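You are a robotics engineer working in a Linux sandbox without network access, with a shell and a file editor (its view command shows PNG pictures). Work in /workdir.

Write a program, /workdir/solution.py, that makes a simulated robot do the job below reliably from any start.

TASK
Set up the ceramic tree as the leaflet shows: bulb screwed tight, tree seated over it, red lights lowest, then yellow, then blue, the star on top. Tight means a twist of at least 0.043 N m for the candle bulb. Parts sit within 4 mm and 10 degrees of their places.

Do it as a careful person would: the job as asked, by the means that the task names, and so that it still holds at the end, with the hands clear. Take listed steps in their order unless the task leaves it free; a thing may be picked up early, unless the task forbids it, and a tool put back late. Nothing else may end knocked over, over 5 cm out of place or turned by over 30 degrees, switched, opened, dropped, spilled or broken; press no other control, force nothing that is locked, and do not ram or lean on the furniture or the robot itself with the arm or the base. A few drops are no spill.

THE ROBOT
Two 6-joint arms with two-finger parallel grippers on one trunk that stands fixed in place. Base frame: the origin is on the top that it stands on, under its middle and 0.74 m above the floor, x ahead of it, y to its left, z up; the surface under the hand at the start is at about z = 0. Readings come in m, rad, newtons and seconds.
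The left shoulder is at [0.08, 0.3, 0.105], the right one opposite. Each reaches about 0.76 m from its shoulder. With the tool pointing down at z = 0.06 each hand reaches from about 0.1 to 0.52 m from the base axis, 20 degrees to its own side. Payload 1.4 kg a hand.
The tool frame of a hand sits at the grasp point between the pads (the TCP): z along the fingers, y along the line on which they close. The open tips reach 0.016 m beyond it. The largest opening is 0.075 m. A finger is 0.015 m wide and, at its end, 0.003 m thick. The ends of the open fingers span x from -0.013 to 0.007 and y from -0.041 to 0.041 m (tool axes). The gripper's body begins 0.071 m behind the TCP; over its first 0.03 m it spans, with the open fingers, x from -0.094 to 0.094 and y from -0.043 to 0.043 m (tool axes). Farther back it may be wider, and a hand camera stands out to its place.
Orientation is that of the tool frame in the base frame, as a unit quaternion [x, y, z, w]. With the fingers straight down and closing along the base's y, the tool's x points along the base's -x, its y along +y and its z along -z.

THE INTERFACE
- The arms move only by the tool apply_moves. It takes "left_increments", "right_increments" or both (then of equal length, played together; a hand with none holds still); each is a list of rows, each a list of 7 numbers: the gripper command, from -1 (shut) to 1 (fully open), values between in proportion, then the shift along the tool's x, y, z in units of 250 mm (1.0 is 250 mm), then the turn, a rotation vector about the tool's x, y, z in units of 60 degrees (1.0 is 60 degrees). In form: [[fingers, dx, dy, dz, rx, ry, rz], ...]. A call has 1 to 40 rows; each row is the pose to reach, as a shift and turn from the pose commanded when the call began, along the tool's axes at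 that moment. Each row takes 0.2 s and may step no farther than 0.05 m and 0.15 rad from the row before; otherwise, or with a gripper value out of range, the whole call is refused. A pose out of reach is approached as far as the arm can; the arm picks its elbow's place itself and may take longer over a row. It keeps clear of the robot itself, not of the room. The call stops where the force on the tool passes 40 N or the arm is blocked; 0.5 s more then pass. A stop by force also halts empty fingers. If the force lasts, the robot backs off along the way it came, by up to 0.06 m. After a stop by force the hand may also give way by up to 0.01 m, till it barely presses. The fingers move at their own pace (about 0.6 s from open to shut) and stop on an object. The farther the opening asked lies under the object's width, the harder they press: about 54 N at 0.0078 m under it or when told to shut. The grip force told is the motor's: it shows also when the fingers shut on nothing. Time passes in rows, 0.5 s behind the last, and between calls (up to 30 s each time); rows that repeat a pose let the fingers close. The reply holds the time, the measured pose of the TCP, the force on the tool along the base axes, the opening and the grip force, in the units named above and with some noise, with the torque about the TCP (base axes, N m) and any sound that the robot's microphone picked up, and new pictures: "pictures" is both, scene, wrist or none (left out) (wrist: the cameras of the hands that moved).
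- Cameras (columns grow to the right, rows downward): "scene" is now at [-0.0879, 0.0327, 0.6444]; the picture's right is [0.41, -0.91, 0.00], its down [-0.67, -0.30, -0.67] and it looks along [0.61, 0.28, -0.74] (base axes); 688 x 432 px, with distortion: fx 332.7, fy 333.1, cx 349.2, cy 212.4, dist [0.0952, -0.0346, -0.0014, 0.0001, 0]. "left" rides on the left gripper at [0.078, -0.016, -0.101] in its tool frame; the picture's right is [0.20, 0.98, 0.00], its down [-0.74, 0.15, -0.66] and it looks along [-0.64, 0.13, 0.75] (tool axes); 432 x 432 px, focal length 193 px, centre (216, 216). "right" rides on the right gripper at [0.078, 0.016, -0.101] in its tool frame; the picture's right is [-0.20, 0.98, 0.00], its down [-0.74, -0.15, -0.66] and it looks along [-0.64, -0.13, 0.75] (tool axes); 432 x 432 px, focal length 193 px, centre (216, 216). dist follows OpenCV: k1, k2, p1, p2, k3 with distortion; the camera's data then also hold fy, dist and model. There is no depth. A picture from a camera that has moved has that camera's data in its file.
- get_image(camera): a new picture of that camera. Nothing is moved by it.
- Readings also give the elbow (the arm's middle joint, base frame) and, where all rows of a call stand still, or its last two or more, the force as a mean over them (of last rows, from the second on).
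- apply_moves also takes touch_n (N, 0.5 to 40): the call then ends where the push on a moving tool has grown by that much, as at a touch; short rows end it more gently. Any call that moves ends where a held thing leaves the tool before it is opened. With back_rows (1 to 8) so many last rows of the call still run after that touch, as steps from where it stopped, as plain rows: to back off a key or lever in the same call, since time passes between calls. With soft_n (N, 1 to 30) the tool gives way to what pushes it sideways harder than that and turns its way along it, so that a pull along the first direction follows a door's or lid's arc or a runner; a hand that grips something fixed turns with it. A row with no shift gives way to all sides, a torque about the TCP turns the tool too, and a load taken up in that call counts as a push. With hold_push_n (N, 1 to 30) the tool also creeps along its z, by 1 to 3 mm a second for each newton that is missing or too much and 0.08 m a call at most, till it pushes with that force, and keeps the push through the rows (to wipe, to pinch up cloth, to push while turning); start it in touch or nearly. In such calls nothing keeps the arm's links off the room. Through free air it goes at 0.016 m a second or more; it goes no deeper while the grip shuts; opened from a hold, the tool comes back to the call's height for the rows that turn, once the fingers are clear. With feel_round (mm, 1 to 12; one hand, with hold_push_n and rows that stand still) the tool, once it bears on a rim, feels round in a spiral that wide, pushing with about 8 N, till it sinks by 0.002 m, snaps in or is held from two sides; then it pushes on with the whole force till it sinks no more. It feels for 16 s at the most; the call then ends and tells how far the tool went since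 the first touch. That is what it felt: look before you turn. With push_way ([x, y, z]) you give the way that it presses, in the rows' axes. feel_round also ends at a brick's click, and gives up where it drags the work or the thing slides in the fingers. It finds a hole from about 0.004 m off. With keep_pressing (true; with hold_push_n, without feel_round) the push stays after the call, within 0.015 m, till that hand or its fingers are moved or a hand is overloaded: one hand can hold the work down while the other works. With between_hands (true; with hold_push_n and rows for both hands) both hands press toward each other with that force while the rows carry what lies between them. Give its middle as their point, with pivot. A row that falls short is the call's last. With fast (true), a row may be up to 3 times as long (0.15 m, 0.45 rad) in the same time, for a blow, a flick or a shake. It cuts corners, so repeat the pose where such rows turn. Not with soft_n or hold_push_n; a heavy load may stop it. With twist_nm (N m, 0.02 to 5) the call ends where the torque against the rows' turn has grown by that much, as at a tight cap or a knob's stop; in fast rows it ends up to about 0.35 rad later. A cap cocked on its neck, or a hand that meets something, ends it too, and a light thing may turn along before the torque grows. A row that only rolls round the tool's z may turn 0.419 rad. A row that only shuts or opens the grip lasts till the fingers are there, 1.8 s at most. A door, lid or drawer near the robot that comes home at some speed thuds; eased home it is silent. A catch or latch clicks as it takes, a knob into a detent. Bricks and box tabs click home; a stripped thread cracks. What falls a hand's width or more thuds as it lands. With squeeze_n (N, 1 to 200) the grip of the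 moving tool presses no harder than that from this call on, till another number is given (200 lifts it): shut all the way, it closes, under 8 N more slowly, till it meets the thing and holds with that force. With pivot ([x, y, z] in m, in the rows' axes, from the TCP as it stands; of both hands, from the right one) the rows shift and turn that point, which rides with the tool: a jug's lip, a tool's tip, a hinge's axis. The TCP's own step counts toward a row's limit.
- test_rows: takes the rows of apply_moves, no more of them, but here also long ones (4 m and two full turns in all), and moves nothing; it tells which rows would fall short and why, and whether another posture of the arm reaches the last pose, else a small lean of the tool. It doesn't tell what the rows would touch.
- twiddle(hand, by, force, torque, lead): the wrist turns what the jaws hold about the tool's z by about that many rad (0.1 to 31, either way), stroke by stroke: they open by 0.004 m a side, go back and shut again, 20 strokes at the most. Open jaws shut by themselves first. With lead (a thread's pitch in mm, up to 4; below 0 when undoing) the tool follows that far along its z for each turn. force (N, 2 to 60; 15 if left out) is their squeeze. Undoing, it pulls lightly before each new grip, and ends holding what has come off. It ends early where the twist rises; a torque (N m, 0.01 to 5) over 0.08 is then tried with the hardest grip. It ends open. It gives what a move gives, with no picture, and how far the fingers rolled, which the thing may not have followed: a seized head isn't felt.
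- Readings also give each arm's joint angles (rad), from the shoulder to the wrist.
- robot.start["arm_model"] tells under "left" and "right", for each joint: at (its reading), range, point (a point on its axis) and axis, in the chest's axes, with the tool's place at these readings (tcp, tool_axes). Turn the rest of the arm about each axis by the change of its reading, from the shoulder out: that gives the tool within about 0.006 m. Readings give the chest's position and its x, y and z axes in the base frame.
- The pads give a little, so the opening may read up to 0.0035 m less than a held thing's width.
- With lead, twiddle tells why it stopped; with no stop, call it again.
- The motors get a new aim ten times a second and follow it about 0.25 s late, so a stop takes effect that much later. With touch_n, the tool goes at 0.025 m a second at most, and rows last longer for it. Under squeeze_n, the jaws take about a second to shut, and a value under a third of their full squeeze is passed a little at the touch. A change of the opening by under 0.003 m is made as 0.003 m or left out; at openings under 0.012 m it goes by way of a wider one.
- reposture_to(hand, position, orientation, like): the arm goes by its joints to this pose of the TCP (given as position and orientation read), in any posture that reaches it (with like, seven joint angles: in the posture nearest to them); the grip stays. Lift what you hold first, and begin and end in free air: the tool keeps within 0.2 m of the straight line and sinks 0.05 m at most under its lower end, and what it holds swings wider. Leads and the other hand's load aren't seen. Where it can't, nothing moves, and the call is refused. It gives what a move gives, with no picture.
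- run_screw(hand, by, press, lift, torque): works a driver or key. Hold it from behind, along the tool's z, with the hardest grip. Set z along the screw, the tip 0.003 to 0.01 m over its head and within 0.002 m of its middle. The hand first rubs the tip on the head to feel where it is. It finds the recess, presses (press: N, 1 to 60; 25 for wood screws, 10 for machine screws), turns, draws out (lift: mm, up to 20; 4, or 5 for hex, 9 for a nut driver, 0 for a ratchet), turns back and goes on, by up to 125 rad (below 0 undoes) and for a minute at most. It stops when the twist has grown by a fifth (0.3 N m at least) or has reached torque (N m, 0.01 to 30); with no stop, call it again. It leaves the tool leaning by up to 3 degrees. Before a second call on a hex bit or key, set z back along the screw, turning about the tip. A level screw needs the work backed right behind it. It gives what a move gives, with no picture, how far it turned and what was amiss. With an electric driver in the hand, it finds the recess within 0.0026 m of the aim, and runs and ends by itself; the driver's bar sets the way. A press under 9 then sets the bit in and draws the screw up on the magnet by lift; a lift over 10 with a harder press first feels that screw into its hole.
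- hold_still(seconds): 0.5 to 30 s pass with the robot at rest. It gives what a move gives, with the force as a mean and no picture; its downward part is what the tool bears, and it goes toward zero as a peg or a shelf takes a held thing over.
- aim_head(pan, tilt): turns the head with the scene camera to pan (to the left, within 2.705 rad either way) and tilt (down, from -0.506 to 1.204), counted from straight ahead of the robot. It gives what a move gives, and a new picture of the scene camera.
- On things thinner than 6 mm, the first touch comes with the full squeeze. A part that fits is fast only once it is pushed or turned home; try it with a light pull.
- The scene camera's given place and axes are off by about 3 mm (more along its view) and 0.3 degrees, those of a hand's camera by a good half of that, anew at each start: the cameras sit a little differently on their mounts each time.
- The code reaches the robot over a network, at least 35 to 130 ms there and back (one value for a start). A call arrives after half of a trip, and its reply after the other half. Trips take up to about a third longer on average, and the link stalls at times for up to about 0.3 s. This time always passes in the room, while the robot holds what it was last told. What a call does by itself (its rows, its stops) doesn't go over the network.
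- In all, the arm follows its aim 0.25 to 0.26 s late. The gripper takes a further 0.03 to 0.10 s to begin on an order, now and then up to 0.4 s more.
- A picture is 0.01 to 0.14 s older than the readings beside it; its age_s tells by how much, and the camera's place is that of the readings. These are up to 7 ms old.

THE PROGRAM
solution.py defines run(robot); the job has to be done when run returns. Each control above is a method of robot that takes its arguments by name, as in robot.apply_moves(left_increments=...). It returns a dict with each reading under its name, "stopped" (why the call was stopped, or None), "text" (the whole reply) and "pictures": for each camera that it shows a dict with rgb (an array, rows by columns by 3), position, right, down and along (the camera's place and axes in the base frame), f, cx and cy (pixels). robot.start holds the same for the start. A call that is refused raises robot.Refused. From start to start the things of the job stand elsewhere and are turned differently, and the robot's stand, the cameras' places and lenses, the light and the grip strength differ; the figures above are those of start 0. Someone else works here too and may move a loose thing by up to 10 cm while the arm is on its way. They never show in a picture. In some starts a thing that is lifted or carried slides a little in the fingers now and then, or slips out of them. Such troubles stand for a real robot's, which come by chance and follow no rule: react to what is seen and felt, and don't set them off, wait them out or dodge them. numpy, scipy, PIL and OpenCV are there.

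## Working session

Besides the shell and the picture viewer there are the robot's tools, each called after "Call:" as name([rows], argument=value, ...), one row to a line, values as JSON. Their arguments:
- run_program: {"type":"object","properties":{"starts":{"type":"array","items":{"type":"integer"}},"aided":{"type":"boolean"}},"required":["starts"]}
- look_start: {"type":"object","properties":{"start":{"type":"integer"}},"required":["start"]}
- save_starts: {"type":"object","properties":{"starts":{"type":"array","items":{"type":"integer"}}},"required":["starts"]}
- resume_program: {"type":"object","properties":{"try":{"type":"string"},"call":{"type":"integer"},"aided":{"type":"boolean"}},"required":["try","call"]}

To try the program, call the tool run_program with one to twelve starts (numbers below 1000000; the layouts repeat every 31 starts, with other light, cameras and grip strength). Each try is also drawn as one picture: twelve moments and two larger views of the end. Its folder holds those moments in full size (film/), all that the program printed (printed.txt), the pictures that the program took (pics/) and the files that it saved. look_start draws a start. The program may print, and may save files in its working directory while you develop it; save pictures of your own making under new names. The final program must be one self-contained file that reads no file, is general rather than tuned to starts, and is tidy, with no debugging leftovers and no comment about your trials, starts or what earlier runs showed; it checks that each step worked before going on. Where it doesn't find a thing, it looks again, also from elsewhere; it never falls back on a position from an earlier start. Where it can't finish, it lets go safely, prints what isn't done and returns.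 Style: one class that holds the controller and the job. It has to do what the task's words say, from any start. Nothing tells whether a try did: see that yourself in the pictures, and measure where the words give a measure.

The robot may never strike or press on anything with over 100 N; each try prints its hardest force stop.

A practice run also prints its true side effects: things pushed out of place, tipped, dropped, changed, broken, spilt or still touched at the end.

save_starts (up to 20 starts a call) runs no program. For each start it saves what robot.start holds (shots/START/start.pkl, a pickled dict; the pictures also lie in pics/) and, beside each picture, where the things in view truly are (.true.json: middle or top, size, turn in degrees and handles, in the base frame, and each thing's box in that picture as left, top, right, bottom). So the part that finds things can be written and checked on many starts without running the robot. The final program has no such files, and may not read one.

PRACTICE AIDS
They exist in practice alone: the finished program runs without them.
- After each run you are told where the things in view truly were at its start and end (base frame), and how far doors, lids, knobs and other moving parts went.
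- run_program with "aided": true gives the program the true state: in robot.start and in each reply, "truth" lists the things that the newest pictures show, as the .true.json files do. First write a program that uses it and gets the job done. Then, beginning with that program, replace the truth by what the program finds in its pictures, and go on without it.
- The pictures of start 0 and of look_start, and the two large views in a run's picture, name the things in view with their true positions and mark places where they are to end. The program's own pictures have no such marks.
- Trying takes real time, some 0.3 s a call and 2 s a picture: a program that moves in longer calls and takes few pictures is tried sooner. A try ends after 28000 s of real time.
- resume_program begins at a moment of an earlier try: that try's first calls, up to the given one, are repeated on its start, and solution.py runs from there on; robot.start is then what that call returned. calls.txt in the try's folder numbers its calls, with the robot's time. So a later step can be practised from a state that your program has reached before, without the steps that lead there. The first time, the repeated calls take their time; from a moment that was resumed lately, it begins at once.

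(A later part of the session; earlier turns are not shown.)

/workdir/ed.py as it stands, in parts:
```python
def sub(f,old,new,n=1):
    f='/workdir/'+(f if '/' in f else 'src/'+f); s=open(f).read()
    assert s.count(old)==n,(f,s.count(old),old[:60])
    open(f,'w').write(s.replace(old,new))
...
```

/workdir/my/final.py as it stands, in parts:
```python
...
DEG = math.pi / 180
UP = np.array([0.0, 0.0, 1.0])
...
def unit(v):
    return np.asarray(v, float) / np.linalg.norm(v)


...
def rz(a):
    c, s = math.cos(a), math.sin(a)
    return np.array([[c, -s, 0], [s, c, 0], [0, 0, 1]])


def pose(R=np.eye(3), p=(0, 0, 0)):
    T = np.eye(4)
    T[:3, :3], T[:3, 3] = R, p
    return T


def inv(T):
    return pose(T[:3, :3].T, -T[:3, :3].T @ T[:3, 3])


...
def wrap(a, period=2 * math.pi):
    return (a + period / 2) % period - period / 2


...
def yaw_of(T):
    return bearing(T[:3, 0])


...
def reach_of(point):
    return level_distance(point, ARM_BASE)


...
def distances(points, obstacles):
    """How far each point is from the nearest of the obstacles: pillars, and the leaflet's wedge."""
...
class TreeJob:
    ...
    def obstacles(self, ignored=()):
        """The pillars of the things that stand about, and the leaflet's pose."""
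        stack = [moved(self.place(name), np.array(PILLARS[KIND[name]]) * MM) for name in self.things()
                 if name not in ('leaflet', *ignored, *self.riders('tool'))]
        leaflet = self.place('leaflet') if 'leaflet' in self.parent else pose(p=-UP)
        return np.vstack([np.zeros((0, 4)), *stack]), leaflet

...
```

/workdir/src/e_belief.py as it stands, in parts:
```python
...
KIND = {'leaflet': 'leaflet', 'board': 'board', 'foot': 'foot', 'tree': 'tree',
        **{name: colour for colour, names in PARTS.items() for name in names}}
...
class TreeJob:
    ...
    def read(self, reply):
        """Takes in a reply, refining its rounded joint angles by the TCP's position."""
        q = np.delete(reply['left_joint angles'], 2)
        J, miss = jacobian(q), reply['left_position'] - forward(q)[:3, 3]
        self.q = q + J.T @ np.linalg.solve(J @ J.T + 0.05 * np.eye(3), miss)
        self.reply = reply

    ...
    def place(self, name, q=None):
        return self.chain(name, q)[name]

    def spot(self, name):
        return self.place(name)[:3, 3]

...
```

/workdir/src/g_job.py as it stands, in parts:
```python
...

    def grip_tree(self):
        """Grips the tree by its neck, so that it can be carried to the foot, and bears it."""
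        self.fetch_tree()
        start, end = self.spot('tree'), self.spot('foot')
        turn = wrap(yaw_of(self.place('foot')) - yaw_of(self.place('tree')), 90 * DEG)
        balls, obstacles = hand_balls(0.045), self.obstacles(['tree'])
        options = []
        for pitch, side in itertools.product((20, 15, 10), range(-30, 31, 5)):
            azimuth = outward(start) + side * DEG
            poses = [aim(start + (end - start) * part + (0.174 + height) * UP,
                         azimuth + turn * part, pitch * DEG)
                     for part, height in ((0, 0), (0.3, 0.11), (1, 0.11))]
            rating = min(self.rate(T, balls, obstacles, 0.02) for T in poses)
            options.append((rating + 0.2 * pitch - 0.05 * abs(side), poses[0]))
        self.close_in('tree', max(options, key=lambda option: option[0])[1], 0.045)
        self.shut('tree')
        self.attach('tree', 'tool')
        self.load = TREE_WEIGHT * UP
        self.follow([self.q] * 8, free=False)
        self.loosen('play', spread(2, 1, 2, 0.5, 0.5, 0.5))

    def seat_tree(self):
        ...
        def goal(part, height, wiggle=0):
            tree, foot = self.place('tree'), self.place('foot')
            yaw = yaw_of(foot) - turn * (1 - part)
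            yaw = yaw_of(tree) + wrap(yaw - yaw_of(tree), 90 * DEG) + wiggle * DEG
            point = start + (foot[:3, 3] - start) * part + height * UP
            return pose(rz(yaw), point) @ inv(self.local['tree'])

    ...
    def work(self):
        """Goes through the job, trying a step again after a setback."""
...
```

```bash
cd /workdir && cat src/a_geom.py src/c_shapes.py
```

```text
"""Sets up the ceramic tree: bulb, tree, red, yellow and blue lights, star.

The left arm does all the work. The things are found by fitting meshes to the edges in the
pictures; a Kalman filter turns these fits into the places of the things and into the errors of
the arm's own readings. Lengths are in metres, except for the shapes, which are in millimetres.
"""
import contextlib
import itertools
import math
from types import SimpleNamespace

import cv2
import numpy as np
from scipy.spatial.transform import Rotation

MM = 0.001
DEG = math.pi / 180
UP = np.array([0.0, 0.0, 1.0])


# ---------------------------------------------------------------- poses

def unit(v):
    return np.asarray(v, float) / np.linalg.norm(v)


def rot(v):
    return cv2.Rodrigues(np.array(v, float).reshape(3, 1))[0]


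def rotvec(R):
    return Rotation.from_matrix(R).as_rotvec()


def rx(a):
    c, s = math.cos(a), math.sin(a)
    return np.array([[1, 0, 0], [0, c, -s], [0, s, c]])


def ry(a):
    c, s = math.cos(a), math.sin(a)
    return np.array([[c, 0, s], [0, 1, 0], [-s, 0, c]])


def rz(a):
    c, s = math.cos(a), math.sin(a)
    return np.array([[c, -s, 0], [s, c, 0], [0, 0, 1]])


def pose(R=np.eye(3), p=(0, 0, 0)):
    T = np.eye(4)
    T[:3, :3], T[:3, 3] = R, p
    return T


def inv(T):
    return pose(T[:3, :3].T, -T[:3, :3].T @ T[:3, 3])


def apply(T, points):
    return np.asarray(points, float) @ T[:3, :3].T + T[:3, 3]


def shifted(T, shift):
    return pose(T[:3, :3], T[:3, 3] + shift)


def twist(v):
    """The pose given by a shift v[:3] and a turn v[3:]."""
    return pose(rot(v[3:]), v[:3])


def between(A, B):
    """The shift and turn, in the axes of A, that lead from A to B."""
    D = inv(A) @ B
    return np.r_[D[:3, 3], rotvec(D[:3, :3])]


def adjoint(T):
    """Carries a small shift and turn from the frame T over to the frame in which T is given."""
    R = T[:3, :3]
    return np.block([[R, np.cross(T[:3, 3], R.T).T], [np.zeros((3, 3)), R]])


def upright(T):
    """The pose turned by the least angle that sets its z straight up."""
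    axis = np.cross(T[:3, 2], UP)
    return pose(rot(axis * tilt_of(T) / max(np.linalg.norm(axis), 1e-9)) @ T[:3, :3], T[:3, 3])


def wrap(a, period=2 * math.pi):
    return (a + period / 2) % period - period / 2


def heading(a):
    return np.array([math.cos(a), math.sin(a), 0.0])


def bearing(v):
    return math.atan2(v[1], v[0])


def yaw_of(T):
    return bearing(T[:3, 0])


def tilt_of(T):
    return math.acos(np.clip(T[2, 2], -1, 1))


def level_distance(a, b):
    return math.hypot(a[0] - b[0], a[1] - b[1])


def spread(*sigmas):
    """Covariance of a pose from three shifts in mm and three turns in degrees."""
    return np.diag((np.array(sigmas) * np.repeat([MM, DEG], 3)) ** 2)


# ---------------------------------------------------------------- the left arm

ARM_BASE = np.array([0.06, 0.3, 0.105])
LINKS = np.array([[0.02, 0, 0], [0, 0, 0.264], [0.245, 0, 0.06], [0.074, 0, 0]])
WRIST_TO_TCP = np.array([0.044, 0, 0.1663])
LEVEL_TOOL = ry(math.pi / 2)
JOINT_RANGE = np.array([[-2.583, 3.019], [-1.536, 2.059], [0.3, 3.054],
                        [-1.536, 1.536], [0.035, 3.107], [-2.059, 2.059]])
JOINT_STIFFNESS = np.array([80, 80, 80, 10, 10, 10])
ROW_UNITS = np.repeat([0.25, 60 * DEG], 3)
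FULL_OPENING = 0.075


def aim(point, azimuth, pitch):
    """Tool pose with level jaws that points along the azimuth and down by the pitch."""
    return pose(rz(azimuth) @ ry(pitch) @ LEVEL_TOOL, point)


def link_steps(q):
    """The six links, each at its joint, and the tool, each in the frame of the one before."""
    turns = ry(q[1]), ry(q[2] - math.pi / 2), ry(q[3]), rz(q[4] - math.pi / 2)
    return [pose(rz(-q[0]), ARM_BASE), *map(pose, turns, LINKS), pose(rx(-q[5]) @ LEVEL_TOOL),
            pose(p=WRIST_TO_TCP)]


def link_frames(q):
    return list(itertools.accumulate(link_steps(q), np.matmul))


def forward(q):
    return link_frames(q)[-1]


def solve(T, margin=0.0):
    """Joint angles for a tool pose; None if it is out of reach or within margin of a limit."""
    wrist = T[:3, 3] - T[:3, :3] @ WRIST_TO_TCP - ARM_BASE
    yaw = bearing(wrist)
    R = rz(-yaw) @ T[:3, :3]
    side = math.asin(min(1, max(-1, R[1, 2])))
    pitch = math.atan2(-R[2, 2], R[0, 2])
    roll = rz(-side) @ ry(-pitch) @ R @ LEVEL_TOOL.T
    out = math.hypot(*wrist[:2]) - LINKS[0, 0] - LINKS[3, 0] * math.cos(pitch)
    high = wrist[2] + LINKS[3, 0] * math.sin(pitch)
    upper, fore = LINKS[1, 2], math.hypot(LINKS[2, 0], LINKS[2, 2])
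    cosine = (out ** 2 + high ** 2 - upper ** 2 - fore ** 2) / (2 * upper * fore)
    if abs(cosine) >= 1:
        return None
    bend = math.acos(cosine)
    shoulder = math.atan2(out, high) - math.atan2(fore * math.sin(bend), upper + fore * cosine)
    elbow = bend + math.atan2(LINKS[2, 2], LINKS[2, 0])
    q = np.array([-yaw, shoulder, elbow, pitch - shoulder - elbow + math.pi / 2,
                  side + math.pi / 2, -math.atan2(roll[2, 1], roll[1, 1])])
    return q if joint_room(q) >= margin else None


def joint_room(q):
    return min((q - JOINT_RANGE[:, 0]).min(), (JOINT_RANGE[:, 1] - q).min())


def jacobian(q):
    """How the TCP moves with each joint."""
    frames = np.array(link_frames(q))
    axes = [-frames[0, :3, 2], *frames[1:4, :3, 1], frames[4, :3, 2], -frames[5, :3, 2]]
    return np.cross(axes, frames[6, :3, 3] - frames[:6, :3, 3]).T


def joint_path(corners, pace):
    """Joint angles along straight lines between the corners, about a pace of the tool apart."""
    path = []
    for a, b in zip(corners, corners[1:]):
        tools = [forward(q) for q in np.linspace(a, b, 5)]
        steps = np.array([between(A, B) for A, B in zip(tools, tools[1:])])
        length = 4 * (np.linalg.norm(steps.reshape(4, 2, 3), axis=2) * [1, 0.25]).max()
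        path += list(np.linspace(a, b, 2 + int(length / pace))[1:])
    return path


def withdrawn(T, distance):
    """A tool pose drawn up and a little back."""
    return shifted(T, distance * (0.9 * UP - 0.4 * heading(bearing(T[:3, 2]))))


def reach_of(point):
    return level_distance(point, ARM_BASE)


def outward(point):
    """The azimuth in which the arm stretches to reach the point."""
    return bearing(point - ARM_BASE)


def around(point, pitches, short=0.0, turns=range(-85, 86, 5)):
    """Tool poses that stop just short of a point, at pitches and turns from outward in degrees."""
    return [aim(point - short * heading(azimuth), azimuth, pitch * DEG)
            for pitch in pitches for azimuth in outward(point) + np.array(turns) * DEG]


# Rim radius and height, top radius and height, depth and rise of the notches between the lobes,
# height and lean of the snow patches.
TIERS = ((73.1, 0.3, 38.9, 48, 5.8, -0.1, 7.2, 3.0), (57.7, 44.8, 27.8, 92, 2.4, 1.3, 7.1, 2.4),
         (42.6, 87.8, 12.1, 135, 1.7, 2.0, 6.2, 2.1), (30.1, 125.0, 11.0, 154, 10.0, 15.0, 4.6, 2.6))
NECK_TOP = 186.6
CUP_DEPTH = 9.5
# Distance from the axis, height of a seated light's tip, and angle of the first of the four cups.
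CUP_RINGS = {RED: (75, 12, 45), YELLOW: (60, 57, 0), BLUE: (45, 100, 45)}
CUPS = {colour: [pose(p=(heading((first + 90 * i) * DEG) * r + UP * z) * MM) for i in range(4)]
        for colour, (r, z, first) in CUP_RINGS.items()}
STAR_SEAT = pose(p=UP * 0.177)
TREE_SEAT = pose(p=UP * 0.028)
BULB_SEAT = pose(p=UP * 0.042)
BULB_THREAD = 0.006
BOARD_TOP = 16
BOARD_HOLES = {RED: [(-85, -40), (-45, 0), (-5, 40), (35, -40)],
               YELLOW: [(-85, 40), (-45, -40), (-5, 0), (35, 40)],
               BLUE: [(-85, 0), (-45, 40), (-5, -40), (35, 0)],
               GLASS: [(80, -30)], ORANGE: [(80, 35)]}
STEM = [(0, 0), (1.7, 0), (2.2, 1.4), (2.4, 10)]


def tier_mesh(index):
    radius, z, top_radius, top, notch, rise, patch, lean = TIERS[index]
    steps = np.array([-0.5, -0.177, 0, 0.177])
    a = (np.arange(16)[:, None] + steps + index / 2).ravel() * math.pi / 8
    dip = np.tile(1 - np.cos(steps * math.pi), 16)
    rim, low = radius - notch * dip, z + rise * dip
    colour = np.full((3, 64), GREEN)
    colour[1] = np.tile([GREEN, WHITE, WHITE, GREEN], 16)
    rings = (radius / 2, z + 5), (rim, low), (rim - lean, low + patch), (top_radius, top)
    return loft([np.c_[r * np.cos(a), r * np.sin(a), h + 0 * a] for r, h in rings], colour)


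def holed(wall, top, sides):
    """A green post with the hole for a stem in its top."""
    return lathe(wall + [(4.0, top), (2.6, top - 1.2), (2.9, top - 10), (0, top - 10)],
                 [GREEN] * (len(wall) + 1) + [HOLE] * 2, sides)


def tree_mesh():
    cup = holed([(0, -8), (3.1, -8), (7.7, -2.0), (7.6, 7.9), (5.5, CUP_DEPTH)], CUP_DEPTH, 12)
    neck = holed([(11.4, 152), (11.5, NECK_TOP - 1), (10.8, NECK_TOP)], NECK_TOP, 24)
    return joined([tier_mesh(i) for i in range(4)] + [neck]
                  + [placed(cup, T) for ring in CUPS.values() for T in ring])


def foot_mesh():
    side, rim, top = 20.7, 10.5, 52.5
    dome = lathe([(0, 5), (68.0, 5.7), (64.2, 15), (55.2, 24), (45.0, 28), (0, 28)], WHITE, 40)
    socket = lathe([(rim + 1, 39.05), (rim, 39.15), (rim, top), (6, top), (6, 43), (0, 43)],
                   [WHITE] + [DARK] * 4, 24)
    return joined([dome, block(-side, side, -side, side, 28, 39, WHITE, True), socket])


def board_mesh():
    def hole(radius):
        return lathe([(r, BOARD_TOP + 0.05) for r in (radius + 1.25, radius, 0)], [WOOD, HOLE], 10)

    return joined([block(-105, 105, -60, 60, 0, BOARD_TOP, WOOD, True)]
                  + [placed(hole(6.5 if colour == GLASS else 2.9), pose(p=(x * MM, y * MM, 0)))
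                     for colour, holes in BOARD_HOLES.items() for x, y in holes])


def light_mesh(colour):
    return lathe(STEM + [(5.0, 10.0), (5.8, 12), (6.1, 17), (5.8, 22), (4.2, 27), (1.6, 31.9),
                         (0, 33.7)], colour, 12)


def bulb_mesh():
    return lathe([(0, 0), (2.4, 0), (5.3, 2.0), (5.3, 11), (8.1, 12.7), (11.0, 19.9), (11.0, 24),
                  (10.7, 32), (8.1, 42), (2.1, 49.7), (0, 49.7)], [BRASS] * 3 + [GLASS] * 7)


def star_mesh():
    a = np.arange(10) * math.pi / 5 + math.pi / 2
    corners = np.tile([21.1, 10.2], 5)[:, None] * np.c_[np.cos(a), np.sin(a)]
    plate = loft([np.c_[corners * size, np.full(10, 3.1 * side)]
                  for size, side in ((0.001, -1.12), (1, -1), (1, 1), (0.001, 1.12))], ORANGE)
    stem = lathe(STEM + [(5.7, 9.9), (5.8, 13), (4.7, 20), (1.6, 27)], ORANGE, 12)
    return joined([placed(plate, pose(rx(math.pi / 2), 35.9 * MM * UP)), stem])


def leaflet_mesh():
    """The leaflet's leaning plate with its darkest drawings, and the plate on which it stands."""
    def drawing(corners):
        ring = np.c_[corners, np.full(len(corners), 0.2)]
        return loft([ring, 0.001 * ring + 0.999 * ring.mean(0)], GREEN)

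    a = np.arange(16) * math.pi / 8
    plate = joined([block(-210, 210, 0, 303, -3, 0, WHITE),
                    drawing((96, 44) + 31 * np.c_[np.cos(a), np.sin(a)]),
                    drawing([(-129, 21), (-85, 21), (-107, 72)]),
                    drawing([(28, 203), (64, 203), (46, 246)])])
    return joined([placed(plate, pose(rx(60 * DEG), (0, -0.095, 0.003))),
                   block(-210, 210, -94, 96, 0, 3, WHITE)])


def finger_mesh(opening):
    y = opening / 2 / MM
    rings = np.array([[[back, y + inner, z], [5.8, y + inner, z], [5.8, y + outer, z],
                       [0.6 * back, y + 0.7 * outer + 0.3 * inner, z]]
                      for z, inner, outer, back in ((-49, 3.2, 23.06, -63.1),
                                                    (-11.4, 0.7, 7.45, -29), (15, 0, 2.66, -6.3))])
    rings = np.concatenate([rings, 0.01 * rings[-1:] + 0.99 * rings[-1].mean(0)])
    return joined([loft(rings, DARK), loft(rings[:, ::-1] * [1, -1, 1], DARK)])


def hand_mesh(opening):
    y = opening / 2 / MM
    return joined([finger_mesh(opening), block(-80, 8, y + 3, y + 26, -80, -45, DARK),
                   block(-80, 8, -y - 26, -y - 3, -80, -45, DARK),
                   block(-94, 14, -40, 40, -170, -68, DARK)])


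def arm_mesh(q):
    """The links and the hand camera, generously sized, to tell what they hide."""
    frames = link_frames(q)
    return joined([placed(block(-45, 45, -50, 50, -120, 310, DARK), frames[1]),
                   placed(block(-45, 285, -42, 42, 0, 100, DARK), frames[2]),
                   placed(block(-35, 120, -42, 42, -42, 75, DARK), frames[3]),
                   placed(block(0, 95, -32, 5, -135, -85, DARK), frames[6])])


MESHES = {'tree': tree_mesh(), 'foot': foot_mesh(), 'board': board_mesh(),
          'leaflet': leaflet_mesh(), GLASS: bulb_mesh(), ORANGE: star_mesh(),
          **{colour: light_mesh(colour) for colour in CUPS}}

# What the hand keeps clear of: upright pillars, each as x, y, top and radius.
PILLARS = {
    'tree': [(0, 0, z, r) for z, r in ((10, 73), (20, 65), (30, 57), (54, 58), (64, 52), (96, 44),
                                       (108, 36), (136, 30), (146, 23), (156, 15), (189, 11.5))]
    + [(*(T[:3, 3] / MM + UP * 10.5), 7.6) for ring in CUPS.values() for T in ring],
    'foot': [(0, 0, 17, 68), (0, 0, 29, 56), (0, 0, 40, 28), (0, 0, 54, 10.6)],
    'board': [(x, y, BOARD_TOP, 38) for x in (-78, -26, 26, 78) for y in (-31, 31)],
    GLASS: [(0, 0, 42, 11), (0, 0, 51, 6)],
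    ORANGE: [(x, 0, 58 if x == 0 else 45, 4) for x in (-17, -9, 0, 9, 17)],
    **{colour: [(0, 0, 34, 5.9)] for colour in CUPS}}


def hand_balls(opening):
    """Balls (x, y, z, radius) in the tool's frame that fill the hand and its line of sight."""
    balls = []
    for z in (13.5, 8, 2, -5, -13, -22, -33, -46, -62):
        r = np.interp(z, (-49, -11.4, 15), (12, 3.7, 1.4))
        back = np.interp(z, (-71, -11.4, 15), (-85, -29, -6.3))
        balls += [(x, side * (opening / 2 / MM + r), z, r)
                  for x in np.linspace(back + r, 7 - r, 5) for side in (-1, 1)]
    balls += [(x, y, -86, 17) for x in (-80, -54, -28, -2) for y in (-27, 0, 27)]
    balls += [(-44, 0, z, 36) for z in (-125, -166)]
    balls += [(25, -10, -118, 16), (52, -14, -115, 16), (82, -16, -108, 18)]
    balls += list(np.outer(np.linspace(0.15, 0.85, 12), (78, -16, -101, 0)))
    return np.array(balls) * MM


def distances(points, obstacles):
    """How far each point is from the nearest of the obstacles: pillars, and the leaflet's wedge."""
    pillars, leaflet = obstacles
    x, y, z = np.split(apply(inv(leaflet), points), 3, -1)
    slope = np.maximum.reduce([0.5 * z - 0.866 * (y + 0.096), np.abs(y) - 0.096, z - 0.265])
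    side = np.linalg.norm(points[..., None, :2] - pillars[:, :2], axis=-1) - pillars[:, 3]
    side = np.concatenate([side, np.abs(x) - 0.21], -1)
    above = np.concatenate([points[..., 2:] - pillars[:, 2], slope], -1)
    return np.where((side > 0) & (above > 0), np.hypot(side, above), np.maximum(side, above)).min(-1)


def clearance(balls, obstacles):
    """The least distance from the balls to the obstacles and the table."""
    return (np.minimum(distances(balls[:, :3], obstacles), balls[:, 2]) - balls[:, 3]).min()


def moved(T, balls):
    """Balls or pillars as they lie with their frame at the pose T."""
    return np.c_[apply(T, balls[:, :3]), balls[:, 3]]
```

```bash
cd /workdir && cat src/d_vision.py; cat dev/wrap.py
```

```text
# ---------------------------------------------------------------- pictures

def step(x, width):
    return 0.5 + 0.5 * np.tanh(x / width)


def make_view(picture):
    """A picture, brightened if dark and without distortion, and how well each pixel suits each colour."""
    rgb, f = np.asarray(picture['rgb'], np.float32), picture['f']
    rgb = rgb * max(1.0, 155 / float(np.percentile(rgb[..., 1], 90) + 1))
    centre = np.array([picture['cx'], picture['cy']]) - 0.5
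    if picture.get('dist') is not None:
        lens = np.array([[f, 0, centre[0]], [0, picture['fy'], centre[1]], [0, 0, 1]])
        pinhole = np.array([[f, 0, centre[0]], [0, f, centre[1]], [0, 0, 1]])
        maps = cv2.initUndistortRectifyMap(lens, np.array(picture['dist'], float), None, pinhole,
                                           rgb.shape[1::-1], cv2.CV_32FC1)
        rgb = np.maximum(cv2.remap(rgb, *maps, cv2.INTER_CUBIC), 0)
    log = np.log(rgb + 8)
    reddish, bluish, light = log[..., 0] - log[..., 1], log[..., 2] - log[..., 1], log.mean(2)
    suits = np.zeros(rgb.shape[:2] + (12,), np.float32)
    suits[..., GREEN] = step(-0.02 - reddish, 0.12) * step(0.02 - bluish, 0.08)
    suits[..., WHITE] = step(log[..., 2] - 4.5, 0.5) * step(0.24 - reddish, 0.12) \
        * step(reddish + 0.18, 0.15) * step(bluish + 0.36, 0.12)
    suits[..., DARK] = step(4.4 - light, 0.5) * step(0.36 - reddish, 0.12) \
        * step(reddish + 0.1, 0.1)
    suits[..., RED] = step(reddish + 0.5 * bluish - 0.52, 0.18)
    suits[..., YELLOW] = step(-0.65 - bluish, 0.3) * step(0.4 - reddish, 0.12)
    suits[..., BLUE] = step(bluish - 0.5 * reddish - 0.25, 0.25) * step(bluish, 0.1)
    suits[..., ORANGE] = step(-0.62 - bluish, 0.25) * step(reddish - 0.4, 0.12)
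    suits[..., WOOD] = step(0.13 - reddish - 0.42 * bluish, 0.08) * step(-0.2 - bluish, 0.06) \
        * step(reddish - 0.08, 0.06)
    suits[..., BRASS] = step(-0.6 - bluish, 0.25) * step(0.6 - reddish, 0.12)
    suits[..., HOLE] = step(3.5 - log[..., 1], 0.6)
    suits[..., GLASS] = step(light - 4.3, 0.4) * step(0.2 - reddish, 0.08) \
        * step(bluish + 0.4, 0.12)
    axes = np.array([picture['right'], picture['down'], picture['along']]).T
    return SimpleNamespace(rgb=rgb, suits=suits, f=f, centre=centre,
                           told=pose(Rotation.from_matrix(axes).as_matrix(), picture['position']))


def project(view, points):
    return points[..., :2] / np.maximum(points[..., 2:], 1e-4) * view.f + view.centre


def sample(image, uv):
    uv = uv.astype(np.float32)
    return cv2.remap(image, uv[..., 0], uv[..., 1], cv2.INTER_CUBIC,
                     borderMode=cv2.BORDER_REPLICATE)


def facing(points, faces):
    a, b, c = points[faces[:, 0]], points[faces[:, 1]], points[faces[:, 2]]
    normal = np.cross(b - a, c - a)
    return normal, (normal * a).sum(1)


def render(view, mesh):
    """Depth and colour of each pixel for a mesh given in the camera's frame."""
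    height, width = view.rgb.shape[:2]
    normal, offset = facing(mesh.points, mesh.faces)
    drawn = np.flatnonzero((offset < -1e-14) & (mesh.points[mesh.faces, 2].max(1) > 0.01))
    corner = mesh.points[mesh.faces[drawn]]
    rows = project(view, corner)[..., 1]
    behind = corner[..., 2].min(1) < 1e-3
    top = np.where(behind, 0, np.ceil(rows.min(1)).clip(0, height)).astype(int)
    bottom = np.where(behind, height, np.ceil(rows.max(1)).clip(0, height)).astype(int)
    face, row = runs(top, bottom)
    y = (row - view.centre[1]) / view.f
    wall = np.cross(np.roll(corner, -1, 1), corner)[face]
    slope = np.where(np.abs(wall[..., 0]) < 1e-15, 1e-15, wall[..., 0])
    cut = -(wall[..., 1] * y[:, None] + wall[..., 2]) / slope * view.f + view.centre[0]
    left = np.ceil(np.where(slope > 0, cut, 0).max(1).clip(0, width)).astype(int)
    right = np.ceil(np.where(slope < 0, cut, width).min(1).clip(0, width)).astype(int)
    span, column = runs(left, right)
    face = drawn[face[span]]
    x = (column - view.centre[0]) / view.f
    depth = offset[face] / (normal[face, 0] * x + normal[face, 1] * y[span] + normal[face, 2])
    nearest = np.full(height * width, 16 * 10 ** 6)
    np.minimum.at(nearest, row[span] * width + column,
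                  (depth.clip(0, 9) * 1e5).astype(int) * 16 + mesh.colour[face])
    nearest = nearest.reshape(height, width)
    return (nearest // 16 * 1e-5).astype(np.float32), nearest % 16


def runs(first, last):
    """For ranges first[i]..last[i]: the index i and the value of each of their members."""
    count = np.maximum(last - first, 0)
    index = np.repeat(np.arange(len(count)), count)
    return index, np.arange(count.sum()) - (np.cumsum(count) - count - first)[index]


def outline(view, mesh, T, cover):
    """Points on the visible edges of a mesh at pose T, with the colours on both sides.

    cover holds the depth of whatever else stands in the picture.
    """
    mesh = placed(mesh, T)
    depth, colour = render(view, mesh)
    front = facing(mesh.points, mesh.faces)[1] < 0
    a, b, one, two = mesh.edges.T
    drawn = (front[one] != front[two]) | (front[one] & (mesh.crease
                                                        | (mesh.colour[one] != mesh.colour[two])))
    edge = np.flatnonzero(drawn)
    start, way = mesh.points[a[edge]], mesh.points[b[edge]] - mesh.points[a[edge]]
    middle = start + way / 2
    length = np.linalg.norm(np.cross(way, middle), axis=1) / (middle ** 2).sum(1) * view.f
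    total = np.r_[0, np.cumsum(length)]
    along = np.arange(0.5, total[-1], 1.5)
    index = np.searchsorted(total, along) - 1
    part = (along - total[index]) / length[index]
    points = start[index] + way[index] * part[:, None]
    uv = project(view, points)
    tangent = project(view, points + way[index] * 1e-3) - uv
    normal = tangent[:, ::-1] * [1, -1] / (np.linalg.norm(tangent, axis=1, keepdims=True) + 1e-12)
    size = np.array(depth.shape[::-1])

    def at(image, offset):
        column, row = np.rint(uv + offset * normal).clip(0, size - 1).astype(int).T
        return image[row, column]

    before, after = at(colour, -1.2), at(colour, 1.2)
    seen = ((uv > 3) & (uv < size - 4)).all(1) & (points[:, 2] > 0.02)
    seen &= np.maximum(at(depth, -1.2), at(depth, 1.2)) > points[:, 2] - 0.001
    seen &= (before != after) | mesh.crease[edge[index]]
    if cover is not None:
        seen &= at(cover, 0) > points[:, 2]
    return SimpleNamespace(points=apply(inv(T), points[seen]), uv=uv[seen], normal=normal[seen],
                           before=before[seen], after=after[seen],
                           edge=edge[index][seen], part=part[seen])


def find_edges(view, line, reach):
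    """For each outline point: the edge in the picture along its normal, and the trust in it."""
    offsets = np.arange(-2 * reach - 5, 2 * reach + 6) / 2
    uv = line.uv[:, None] + offsets[:, None] * line.normal[:, None]
    rgb = sample(view.rgb, uv)
    contrast = np.linalg.norm(rgb[:, 5:-3] - rgb[:, 3:-5], axis=2)
    size = np.array(view.rgb.shape[1::-1])
    column, row = np.moveaxis(np.rint(uv).clip(0, size - 1).astype(int), 2, 0)
    suits = view.suits[row, column, line.before[:, None]] \
        - view.suits[row, column, line.after[:, None]]
    change = np.maximum(suits[:, :-8], suits[:, 2:-6]) - np.minimum(suits[:, 8:], suits[:, 6:-2])
    plain = (line.before == line.after) | (line.before == GLASS) | (line.after == GLASS)
    change = 2 * change.clip(0.3 * plain[:, None], 0.5)
    inner, offsets = contrast[:, 1:-1], offsets[5:-5]
    peak = (inner >= contrast[:, :-2]) & (inner > contrast[:, 2:])
    trust = peak * change[:, 1:-1] * np.minimum(inner / 12, 1)
    best = np.argmax(trust * np.sqrt(inner) * np.exp(-0.5 * (offsets / reach) ** 2), 1)
    each = np.arange(len(best))
    left, middle, right = (contrast[each, best + i] for i in range(3))
    fine = (0.25 * (right - left) / np.maximum(2 * middle - left - right, 1e-6)).clip(-0.3, 0.3)
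    return line.uv + (offsets[best] + fine)[:, None] * line.normal, trust[each, best]


def edge_slopes(view, T, points, normal):
    """How far outline points move along their normals with a shift and turn of the thing."""
    seen = apply(T, points)
    pull = np.c_[normal, -(normal * seen[:, :2]).sum(1) / seen[:, 2]] * view.f / seen[:, 2:]
    pull = pull @ T[:3, :3]
    return np.c_[pull, np.cross(points, pull)]


def fit(view, mesh, expected, doubt, cover=None, start=None, reaches=(6, 3, 2)):
    """Fits a mesh to the picture's edges, from its expected pose in the camera's frame.

    Gives the pose, its covariance, the number of outline points, the share of them that was found
    and how unlikely the pose was beforehand; None if the mesh is out of sight.
    """
    prior = np.linalg.inv(doubt)
    T = expected if start is None else start
    for reach in reaches:
        line = outline(view, mesh, T, cover)
        if len(line.uv) < 12:
            return None
        found, trust = find_edges(view, line, reach)
        for scale in np.geomspace(reach, max(reach / 5, 0.5), 5):
            miss = ((found - project(view, apply(T, line.points))) * line.normal).sum(1)
            weight = trust / (1 + (miss / scale) ** 2) / max(1, len(miss) / 100) / 0.6 ** 2
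            slopes = edge_slopes(view, T, line.points, line.normal)
            information = slopes.T @ (slopes * weight[:, None]) + prior
            pull = slopes.T @ (weight * miss) - prior @ between(expected, T)
            T = T @ twist(np.linalg.solve(information, pull))
    share = np.mean(np.minimum(2 * trust, 1) * np.exp(-0.5 * (miss / 0.8) ** 2))
    change = between(expected, T)
    return SimpleNamespace(pose=T, doubt=np.linalg.inv(information), count=len(miss), share=share,
                           surprise=math.sqrt(change @ prior @ change))


def fit_error(view, T, small):
    """Covariance of what a fit at the pose T may be off beyond its edges' scatter."""
    ray = T[:3, :3].T @ T[:3, 3]
    across = unit(np.cross(ray, UP))
    error = spread(0, 0, 0, 0.2, 0.2, 0.2)
    error[:3, :3] = np.eye(3) * (ray @ ray) * (0.2 / view.f) ** 2
    error[:3, :3] += np.outer(ray, ray) * (0.02 if small else 0.006) ** 2
    error[3:, 3:] += np.outer(across, across) * small * (4 * DEG) ** 2
    return error


def slide(view, mesh, T, doubt, cover):
    """Slides the outline over the picture as far as the doubt allows: the best score and pose."""
    line = outline(view, mesh, T, cover)
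    if len(line.uv) < 12:
        return -1, T
    slopes = edge_slopes(view, T, np.tile(line.points.mean(0), (2, 1)), np.eye(2))
    scatter = slopes @ doubt @ slopes.T + np.eye(2)
    wide, high = np.minimum(1.5 * np.sqrt(np.diag(scatter)), 30).astype(int)
    shifts = 2 * np.mgrid[-wide:wide + 1, -high:high + 1].reshape(2, -1).T
    some = np.linspace(0, len(line.uv) - 1, min(len(line.uv), 200)).astype(int)
    score = -0.004 * (shifts @ np.linalg.inv(scatter) * shifts).sum(1)
    for side in (-1, 1):
        uv = np.rint(line.uv + 2 * side * line.normal)[some].astype(int) + shifts[:, None]
        column, row = np.moveaxis(uv.clip(0, np.array(view.rgb.shape[1::-1]) - 1), 2, 0)
        score += side / 2 * (view.suits[row, column, line.after[some]]
                             - view.suits[row, column, line.before[some]]).mean(1)
    shift = shifts[score.argmax()]
    return score.max(), T @ twist(doubt @ slopes.T @ np.linalg.solve(scatter, shift))


def match(view, mesh, expected, doubt, cover):
    """The best fit of a mesh within the doubt about its pose; None if it is out of sight."""
    count = int(min(2.5 * math.sqrt(doubt[5, 5]), math.pi / 4 + 0.01) / (7.5 * DEG))
    fits = [fit(view, mesh, expected, doubt, cover, reaches=(2, 2))]
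    for turn in np.arange(-count, count + 1) * 7.5 * DEG:
        start = slide(view, mesh, expected @ pose(rz(turn)), doubt, cover)[1]
        fits.append(fit(view, mesh, expected, doubt, cover, start))
    return max(filter(None, fits), key=lambda f: f.share - 0.002 * f.surprise ** 2, default=None)


def search(view, camera, marks, yaws, count):
    """The likeliest poses on the table of a thing with coloured marks (x, y, z, radius, colour)."""
    cell, low = 3 * MM, np.array([0.05, -0.42])
    places = low + cell * np.moveaxis(np.mgrid[:320, :300], 0, 2)
    layers = {}
    for z, radius, colour in {tuple(mark[2:]) for mark in marks}:
        seen = apply(inv(camera), np.dstack([places, np.full(places.shape[:2], z * MM)]))
        uv = project(view, seen).astype(np.float32)
        flat = cv2.remap(view.suits[..., colour].copy(), uv[..., 0], uv[..., 1], cv2.INTER_LINEAR)
        near, far = (cv2.GaussianBlur(flat, None, size * radius * MM / cell) for size in (0.5, 1.6))
        layers[z, radius, colour] = near - far
    scores = np.zeros((len(yaws),) + places.shape[:2], np.float32)
    for score, yaw in zip(scores, yaws):
        for mark in marks:
            shift = np.rint(rz(yaw)[:2, :2] @ mark[:2] * MM / cell).astype(int)
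            score += np.roll(layers[tuple(mark[2:])], -shift, (0, 1))
    found = []
    for _ in range(count):
        k, i, j = np.unravel_index(scores.argmax(), scores.shape)
        found.append(pose(rz(yaws[k]), (*places[i, j], 0)))
        scores[max(k - 3, 0):k + 4, max(i - 8, 0):i + 9, max(j - 8, 0):j + 9] = -1
    return found


# ================= development wrapper =================
import pickle, traceback, base64, zlib, time
TRUE_NAME={'foot':'tree foot','tree':'glazed tree','bulb':'candle bulb','star':'tree star','board':'peg light board'}
class Dev(TreeJob):
    def __init__(s,robot):
        s._log=[]; s._n=0; s._lines=[]; s._snaps={}; s._pics=0; s._sights=[]; s._brief=[]
        super().__init__(robot)
    def note(s,*a,brief=False):
        line='%d '%s._n+' '.join(str(x) for x in a); s._lines.append(line)
        if brief: s._brief.append(line)
    def state(s): return pickle.dumps({k:v for k,v in vars(s).items() if k[0]!='_' and k not in('robot','reply')})
    def call(s,control,**k):
        s._n+=1
        super().call(control,**k)
        r={a:b for a,b in s.reply.items() if not a.startswith(('right','chest')) and a not in('pictures','text')}
        extra=[l for l in s.reply['text'].split('\n') if l and not l.startswith(('left','right','chest','head','time','truth'))]
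        if extra and control!='get_image' and control!='aim_head': s.note('TEXT',extra,brief=True)
        r['pictures']={c:{**p,'rgb':cv2.imencode('.jpg',np.ascontiguousarray(p['rgb'][...,::-1]),[cv2.IMWRITE_JPEG_QUALITY,96,cv2.IMWRITE_JPEG_SAMPLING_FACTOR,cv2.IMWRITE_JPEG_SAMPLING_FACTOR_444])[1]} for c,p in s.reply.get('pictures',{}).items()}
        s._pics+=len(r['pictures'])
        r['q']=s.q
        if r['pictures']:
            d=pickle.loads(s.state()); d['doubt']=d['doubt'].astype(np.float32); r['state']=zlib.compress(pickle.dumps(d),1)
        s._log.append((control,{a:b for a,b in k.items() if a!='left_increments'},r))
    def follow(s,path,free=True):
        q0=s.q; out=super().follow(path,free); s._log[-1][2].update(goal=path[-1],command=s.command,free=free)
        s.note('  move',len(path),'by',np.round((forward(path[-1])-forward(q0))[:3,3]*1000,1),'err',np.round((forward(path[-1])-forward(s.q))[:3,3]*1000,1),'bias',np.round(s.bias*1000).astype(int),'' if free else s.reply['left_torque']); return out
    def true(s,name):
        T=s.place(name); m=MESHES[KIND[name]].points; c=apply(T,[0,0,{'tree':0.0936,'foot':0.027,'board':0.008,'bulb':0.0247,'star':0.029}.get(name,0.0165)])
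        ts=[t for t in s.reply.get('truth',[]) if t['name']==TRUE_NAME.get(name,'peg light')]
        if not ts: return None
        t=min(ts,key=lambda t:np.linalg.norm(t['centre']-c))
        return np.round((c-t['centre'])*1000,1),round(wrap(yaw_of(T)/DEG-t['yaw'],90)),round(tilt_of(T)/DEG,1),t['tilt']
    def short(s):
        s._short=1; s.work()
    def screw_bulb(s):
        if not hasattr(s,'_short'): return TreeJob.screw_bulb(s)
        s.let_go(0.036); s.back_off(0.06); s.seats['bulb']=BULB_SEAT
    def undone(s):
        return [] if hasattr(s,'_short') and len(s.seats)>2 else super().undone()
    def finish(s):
        s._skip=1; s.work()
    def survey(s):
        if not vars(s).pop('_skip',0): TreeJob.survey(s)
    def sight(s,view,name,slack=0):
        f=super().sight(view,name,slack)
        if not f: s.note(' sight',view.camera,name,'none')
        elif not f.good: s.note(' sight',view.camera,name,'BAD sh %.2f n %d sur %.1f'%(f.share,f.count,f.surprise),'slack'*bool(np.any(slack)),np.round(f.change/np.repeat([MM,DEG],3),1))
        return f
    def believe(s,f):
        super().believe(f)
        if hasattr(f,'share'): s.note(' saw',f.name,'sh %.2f n %d sur %.1f'%(f.share,f.count,f.surprise),'SLACK'*bool(np.any(f.slack)),np.round(f.change/np.repeat([MM,DEG],3),1),'at',np.round(s.spot(f.name)*1000,1),'err',*(s.true(f.name) or ()))
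def traced(name):
    g=getattr(Dev,name)
    def f(s,*a,**k):
        if name in STEPS: s._snaps.setdefault(s._n,s.state())
        s.note('>',name,*[x for x in a if isinstance(x,(str,int))],'t=%.0f'%s.reply['time'])
        try: return g(s,*a,**k)
        except RuntimeError as e:
            if not hasattr(e,'told'): e.told=1; s.note('SETBACK',name,e); print(s._n,name,end=' ')
            raise
    setattr(Dev,name,f)
STEPS=[n for n in 'fetch_foot fetch_tree set_bulb screw_bulb seat_tree set_light turn_tree set_star recover wind_up retrieve'.split() if hasattr(TreeJob,n)]
for _n in STEPS+[n for n in 'survey close_in shut let_go drag pick insert travel put_back'.split() if hasattr(TreeJob,n)]: traced(_n)
def run(robot):
    np.set_printoptions(precision=2,suppress=True,linewidth=200)
    s=Dev(robot); t0=time.process_time()
    try:
        if STATE: vars(s).update(pickle.loads(zlib.decompress(base64.b64decode(STATE)))); s._n=FIRST; s.read(robot.start)
        else: s.find_camera()
        exec(SCRIPT,{**globals(),"s":s})
    except Exception: s.note(traceback.format_exc()[-700:],brief=True)
    pickle.dump(dict(log=s._log,snaps=s._snaps,first=FIRST),open('log.pkl','wb')); open('trace.txt','w').write('\n'.join(s._lines)+'\n')
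    print('\n'.join(l[:300 if i<len(s._brief)-1 else 800] for i,l in enumerate(s._brief))[-1200:]); print('calls',s._n,'pics',s._pics,'cpu %.0f'%(time.process_time()-t0))
```

```bash
cd /workdir && cat ed.py && cat dev/mock.py && cat dev/mk.sh && cat dev/all.py && cat src/b_mesh.py | head -20
```

```text
def sub(f,old,new,n=1):
    f='/workdir/'+(f if '/' in f else 'src/'+f); s=open(f).read()
    assert s.count(old)==n,(f,s.count(old),old[:60])
    open(f,'w').write(s.replace(old,new))
def method(f,name,new):
    """replace a def (at any indent) by new text; '' deletes"""
    import re
    f='/workdir/'+(f if '/' in f else 'src/'+f); s=open(f).read()
    m=re.search(r'^( *)def '+name+r'\(',s,re.M); ind=len(m.group(1))
    e=re.search(r'\n\n+(?= {0,%d}[^ \n])|\n*\Z'%ind,s[m.end():])
    a,b=m.start(),m.end()+e.start()
    s=s[:a]+new.strip('\n')+s[b:] if new else s[:a]+s[m.end()+e.end():]
    open(f,'w').write(s)
exec(open('/workdir/dev/all.py').read())
def layout(s):
    r=shot(s); st=truth(r,'tree star'); b=truth(r,'candle bulb'); y=bearing(st[:3,3]-b[:3,3])-math.pi/2
    return r,{'leaflet':pickle.load(open('/workdir/my/leaf.pkl','rb'))[s],'board':pose(rz(y),(st[:3,3]-rz(y)@[0.08,0.035,0])*[1,1,0]),'foot':truth(r,'tree foot'),'tree':truth(r,'glazed tree')}
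class Mock(TreeJob):
    def __init__(s,start,jig=None):
        r,L=layout(start); super().__init__(SimpleNamespace(start=r)); s.width=0; s.out=[]; s.n=0; s.pics=0; s.strokes=0; s.qs=[]
        if jig: jig(L)
        for k,T in L.items(): s.assume(k,None,T,ON_TABLE)
        for p,h in HOLES.items(): s.assume(p,'board',h,IN_HOLE)
    def follow(s,path,free=True):
        s.q=s.command=path[-1]; s.n+=1; s.qs+=list(path[::3])+[path[-1]]; return 0
    def drive(s,c,**k): s.reply['left_grip_width']=s.opening or s.width; s.n+=1
    def shut(s,name,sq=200):
        s.width=GRIP_WIDTH[KIND.get(name,name)]; super().shut(name,sq); T=s.place('tool')
        if name=='bulb' and s.parent[name]=='foot':
            s.strokes+=1; s.local['bulb']=BULB_SEAT; s.reply['left_torque']=[0,0,0.2*(s.strokes>2)]
        elif name in('foot','tree'): s.out.append('%s(az%d,p%d)'%(name,(bearing(T[:3,2])-outward(T[:3,3]))/DEG,-math.asin(T[2,2])/DEG))
    def drag(s,name,route):
        a=s.spot(name); super().drag(name,route); s.out.append('r%.3f>%.3f'%(reach_of(a),reach_of(s.spot(name))))
    def picture(s,camera): s.pics+=1; return SimpleNamespace(camera=camera)
    def see(s,view,name): return True
    def sight(s,*a): return None
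    def call(s,*a,**k): pass
    def seek(s,*a): return True
    def find_camera(s): pass
    def plan_screwing(s):
        p=super().plan_screwing(); s.out.append('screw%d:%d'%(p[0],(p[2]-p[1])/DEG)); return p
    def plan_light(s,c):
        p=super().plan_light(c); s.out.append('%s%.0f/%d'%(p[1][0],p[0],round(-math.asin(p[2][2,2])/DEG)) if p[0]>0 else ''); return p
    def turn_tree(s,a):
        y=yaw_of(s.place('tree')); super().turn_tree(a); s.out[-1]='T%d'%(wrap(yaw_of(s.place('tree'))-y)/DEG)
    def pick(s,name,g,*a):
        if name=='star': s.out.append('star%d,%d'%(wrap(bearing(g[:3,2])-yaw_of(s.place('star')),math.pi)/DEG,-math.asin(g[2,2])/DEG))
        super().pick(name,g,*a)
if __name__=='__main__':
    for st in map(int,sys.argv[1:]) if len(sys.argv)>1 else [i for i in range(31) if i!=26]:
        m=Mock(st); t=time.time()
        try: m.work()
        except RuntimeError as e: m.out.append('FAIL '+str(e))
        print(st,*(m.out[:m.out.index(next(o for o in m.out if o[:1]=='r' and '/' in o))] if 'star' in m.seats and 'ALL' not in os.environ else m.out),np.round(m.spot('foot')[:2],2),m.n,m.pics,'%.0fs'%(time.time()-t))
(python3 dev/mock.py 0 1 2 3 4 5 6 7 8 9 10 11 12 13 14 > /tmp/m1 & sleep 2; python3 dev/mock.py 15 16 17 18 20 21 22 23 24 25 57 27 28 29 30 >/tmp/m2; wait) 2>&1 | tail -5; cat /tmp/m1 /tmp/m2 | grep -v "is set up" | uniq | sed 's/ \+/ /g' | cut -c1-200
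import sys,pickle,json,os,glob,time,zlib,subprocess
exec(open('/workdir/dev/shape.py').read())
subprocess.run(['/workdir/build.py','lib'])
exec(compile(open('/workdir/my/final.py').read(),'/workdir/my/final.py','exec'))
def shot(s):
    r=pickle.load(open(f'/workdir/shots/{s}/start.pkl','rb')); t=json.load(open(f'/workdir/shots/{s}/pics/000_scene.true.json'))
    r['truth']=[v for v in t.values() if isinstance(v,list) and v and isinstance(v[0],dict)][0]; return r
_logs={}
def runlog(run):
    if run not in _logs: _logs[run]=pickle.load(open(glob.glob(f'/workdir/runs/{run}')[0]+'/log.pkl','rb'))
    return _logs[run]
def reply(run,n):
    L=runlog(run); r=dict(L['log'][n-1-L['first']][2])
    r['pictures']={c:{**p,'rgb':cv2.imdecode(p['rgb'],1)[...,::-1].copy()} for c,p in r['pictures'].items()}; return r
def moment(run,n):
    """job and view as they were when picture n came"""
    while not reply(run,n)['pictures']: n+=1
    r=reply(run,n); j=TreeJob(SimpleNamespace(start=r)); vars(j).update(pickle.loads(zlib.decompress(r['state']))); j.doubt=j.doubt.astype(float)
    return j,j.picture(list(r['pictures'])[0])
# ---------------------------------------------------------------- shapes

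OTHER, GREEN, WHITE, DARK, RED, YELLOW, BLUE, ORANGE, WOOD, BRASS, HOLE, GLASS = range(12)


def loft(rings, colour, creases=False):
    """Mesh through rings of points that run anticlockwise, from the bottom up."""
    rings = np.asarray(rings, float)
    n, m = rings.shape[:2]
    a = np.arange((n - 1) * m).reshape(n - 1, m)
    b = np.roll(a, -1, 1)
    lower, upper = a, a + a.size
    faces = np.vstack([np.dstack([a, b, b + m]), np.dstack([a, b + m, a + m])]).reshape(-1, 3)
    edges = np.vstack([np.dstack([a, a + m, upper, np.roll(lower, 1, 1)]),
                       np.dstack([a[1:], b[1:], lower[1:], upper[:-1]])]).reshape(-1, 4)
    points = rings.reshape(-1, 3) * MM
    corner = points[faces]
    normal = np.cross(corner[:, 1] - corner[:, 0], corner[:, 2] - corner[:, 0])
    normal /= np.linalg.norm(normal, axis=1, keepdims=True) + 1e-30
    sharp = (normal[edges[:, 2]] * normal[edges[:, 3]]).sum(1) < 0.5
```

```bash
cd /workdir && cat > /tmp/e1.py <<'EOF'
from ed import *
sub('g_job.py','''    def grip_tree(self):
''','''    def detour(self, start):
        """The shift of the middle of the tree's way to the foot that clears the leaflet."""
        way, parts = self.spot('foot') - start, np.linspace(0.2, 0.8, 4)[:, None]
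        line, leaflet = start + way * parts + 0.11 * UP, self.obstacles(KIND)
        bends = np.outer((0, 0.02, -0.02, 0.04, -0.04), np.cross(unit(way + 1e-9), UP))
        return max(bends, key=lambda bend: min(
            distances(line + bend * np.sin(math.pi * parts), leaflet).min(), 0.095))

    def grip_tree(self):
''')
sub('g_job.py','''        turn = wrap(yaw_of(self.place('foot')) - yaw_of(self.place('tree')), 90 * DEG)

        def goal(part, height, wiggle=0):''','''        turn = wrap(yaw_of(self.place('foot')) - yaw_of(self.place('tree')), 90 * DEG)
        bend = self.detour(start)

        def goal(part, height, wiggle=0):''')
sub('g_job.py','''            point = start + (foot[:3, 3] - start) * part + height * UP
            return pose(rz(yaw), point) @ inv(self.local['tree'])''','''            point = start + (foot[:3, 3] - start) * part + bend * math.sin(math.pi * part)
            return pose(rz(yaw), point + height * UP) @ inv(self.local['tree'])''')
EOF
PYTHONPATH=/workdir python3 /tmp/e1.py
cat > /tmp/t1.py <<'EOF'
__name__='x'
exec(open('/workdir/dev/mock.py').read())
class M(Mock):
    def detour(s,start):
        b=super().detour(start); way=s.spot('foot')-start; p=np.linspace(0,1,11)[:,None]; L=s.obstacles(KIND)
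        h=np.interp(p,[0,.1,.3],[.0,.06,.11])
        print(np.round(b,3),np.round(start,2),np.round(s.spot('foot'),2),(distances(start+way*p+h*UP,L).min()*1000).round(),(distances(start+way*p+h*UP+b*np.sin(np.pi*p),L).min()*1000).round(), np.round(max(reach_of(x) for x in start+way*p+b*np.sin(np.pi*p)),3))
        return b
    def undone(s): return [] if len(s.seats)>1 else super().undone()
for st in (13,57,20,16,3,7):
    print(st,end=' '); m=M(st); m.work()
EOF
python3 /tmp/t1.py
```

```text
13 [-0.  0.  0.] [0.73 0.15 0.  ] [0.5  0.13 0.  ] 153.0 153.0 0.684
The tree is set up.
57 [ 0.  0. -0.] [0.68 0.06 0.  ] [0.5  0.12 0.  ] 178.0 178.0 0.665
The tree is set up.
20 [ 0.  0. -0.] [ 0.69  0.09 -0.  ] [0.54 0.2  0.  ] 205.0 205.0 0.668
The tree is set up.
16 [ 0.  0. -0.] [0.69 0.08 0.  ] [0.5  0.13 0.  ] 210.0 210.0 0.669
The tree is set up.
3 [ 0.  0. -0.] [0.7  0.12 0.  ] [0.53 0.21 0.  ] 311.0 311.0 0.665
The tree is set up.
7 [-0.  0.  0.] [0.66 0.02 0.  ] [ 0.39 -0.03  0.  ] 196.0 196.0 0.665
The tree is set up.
```

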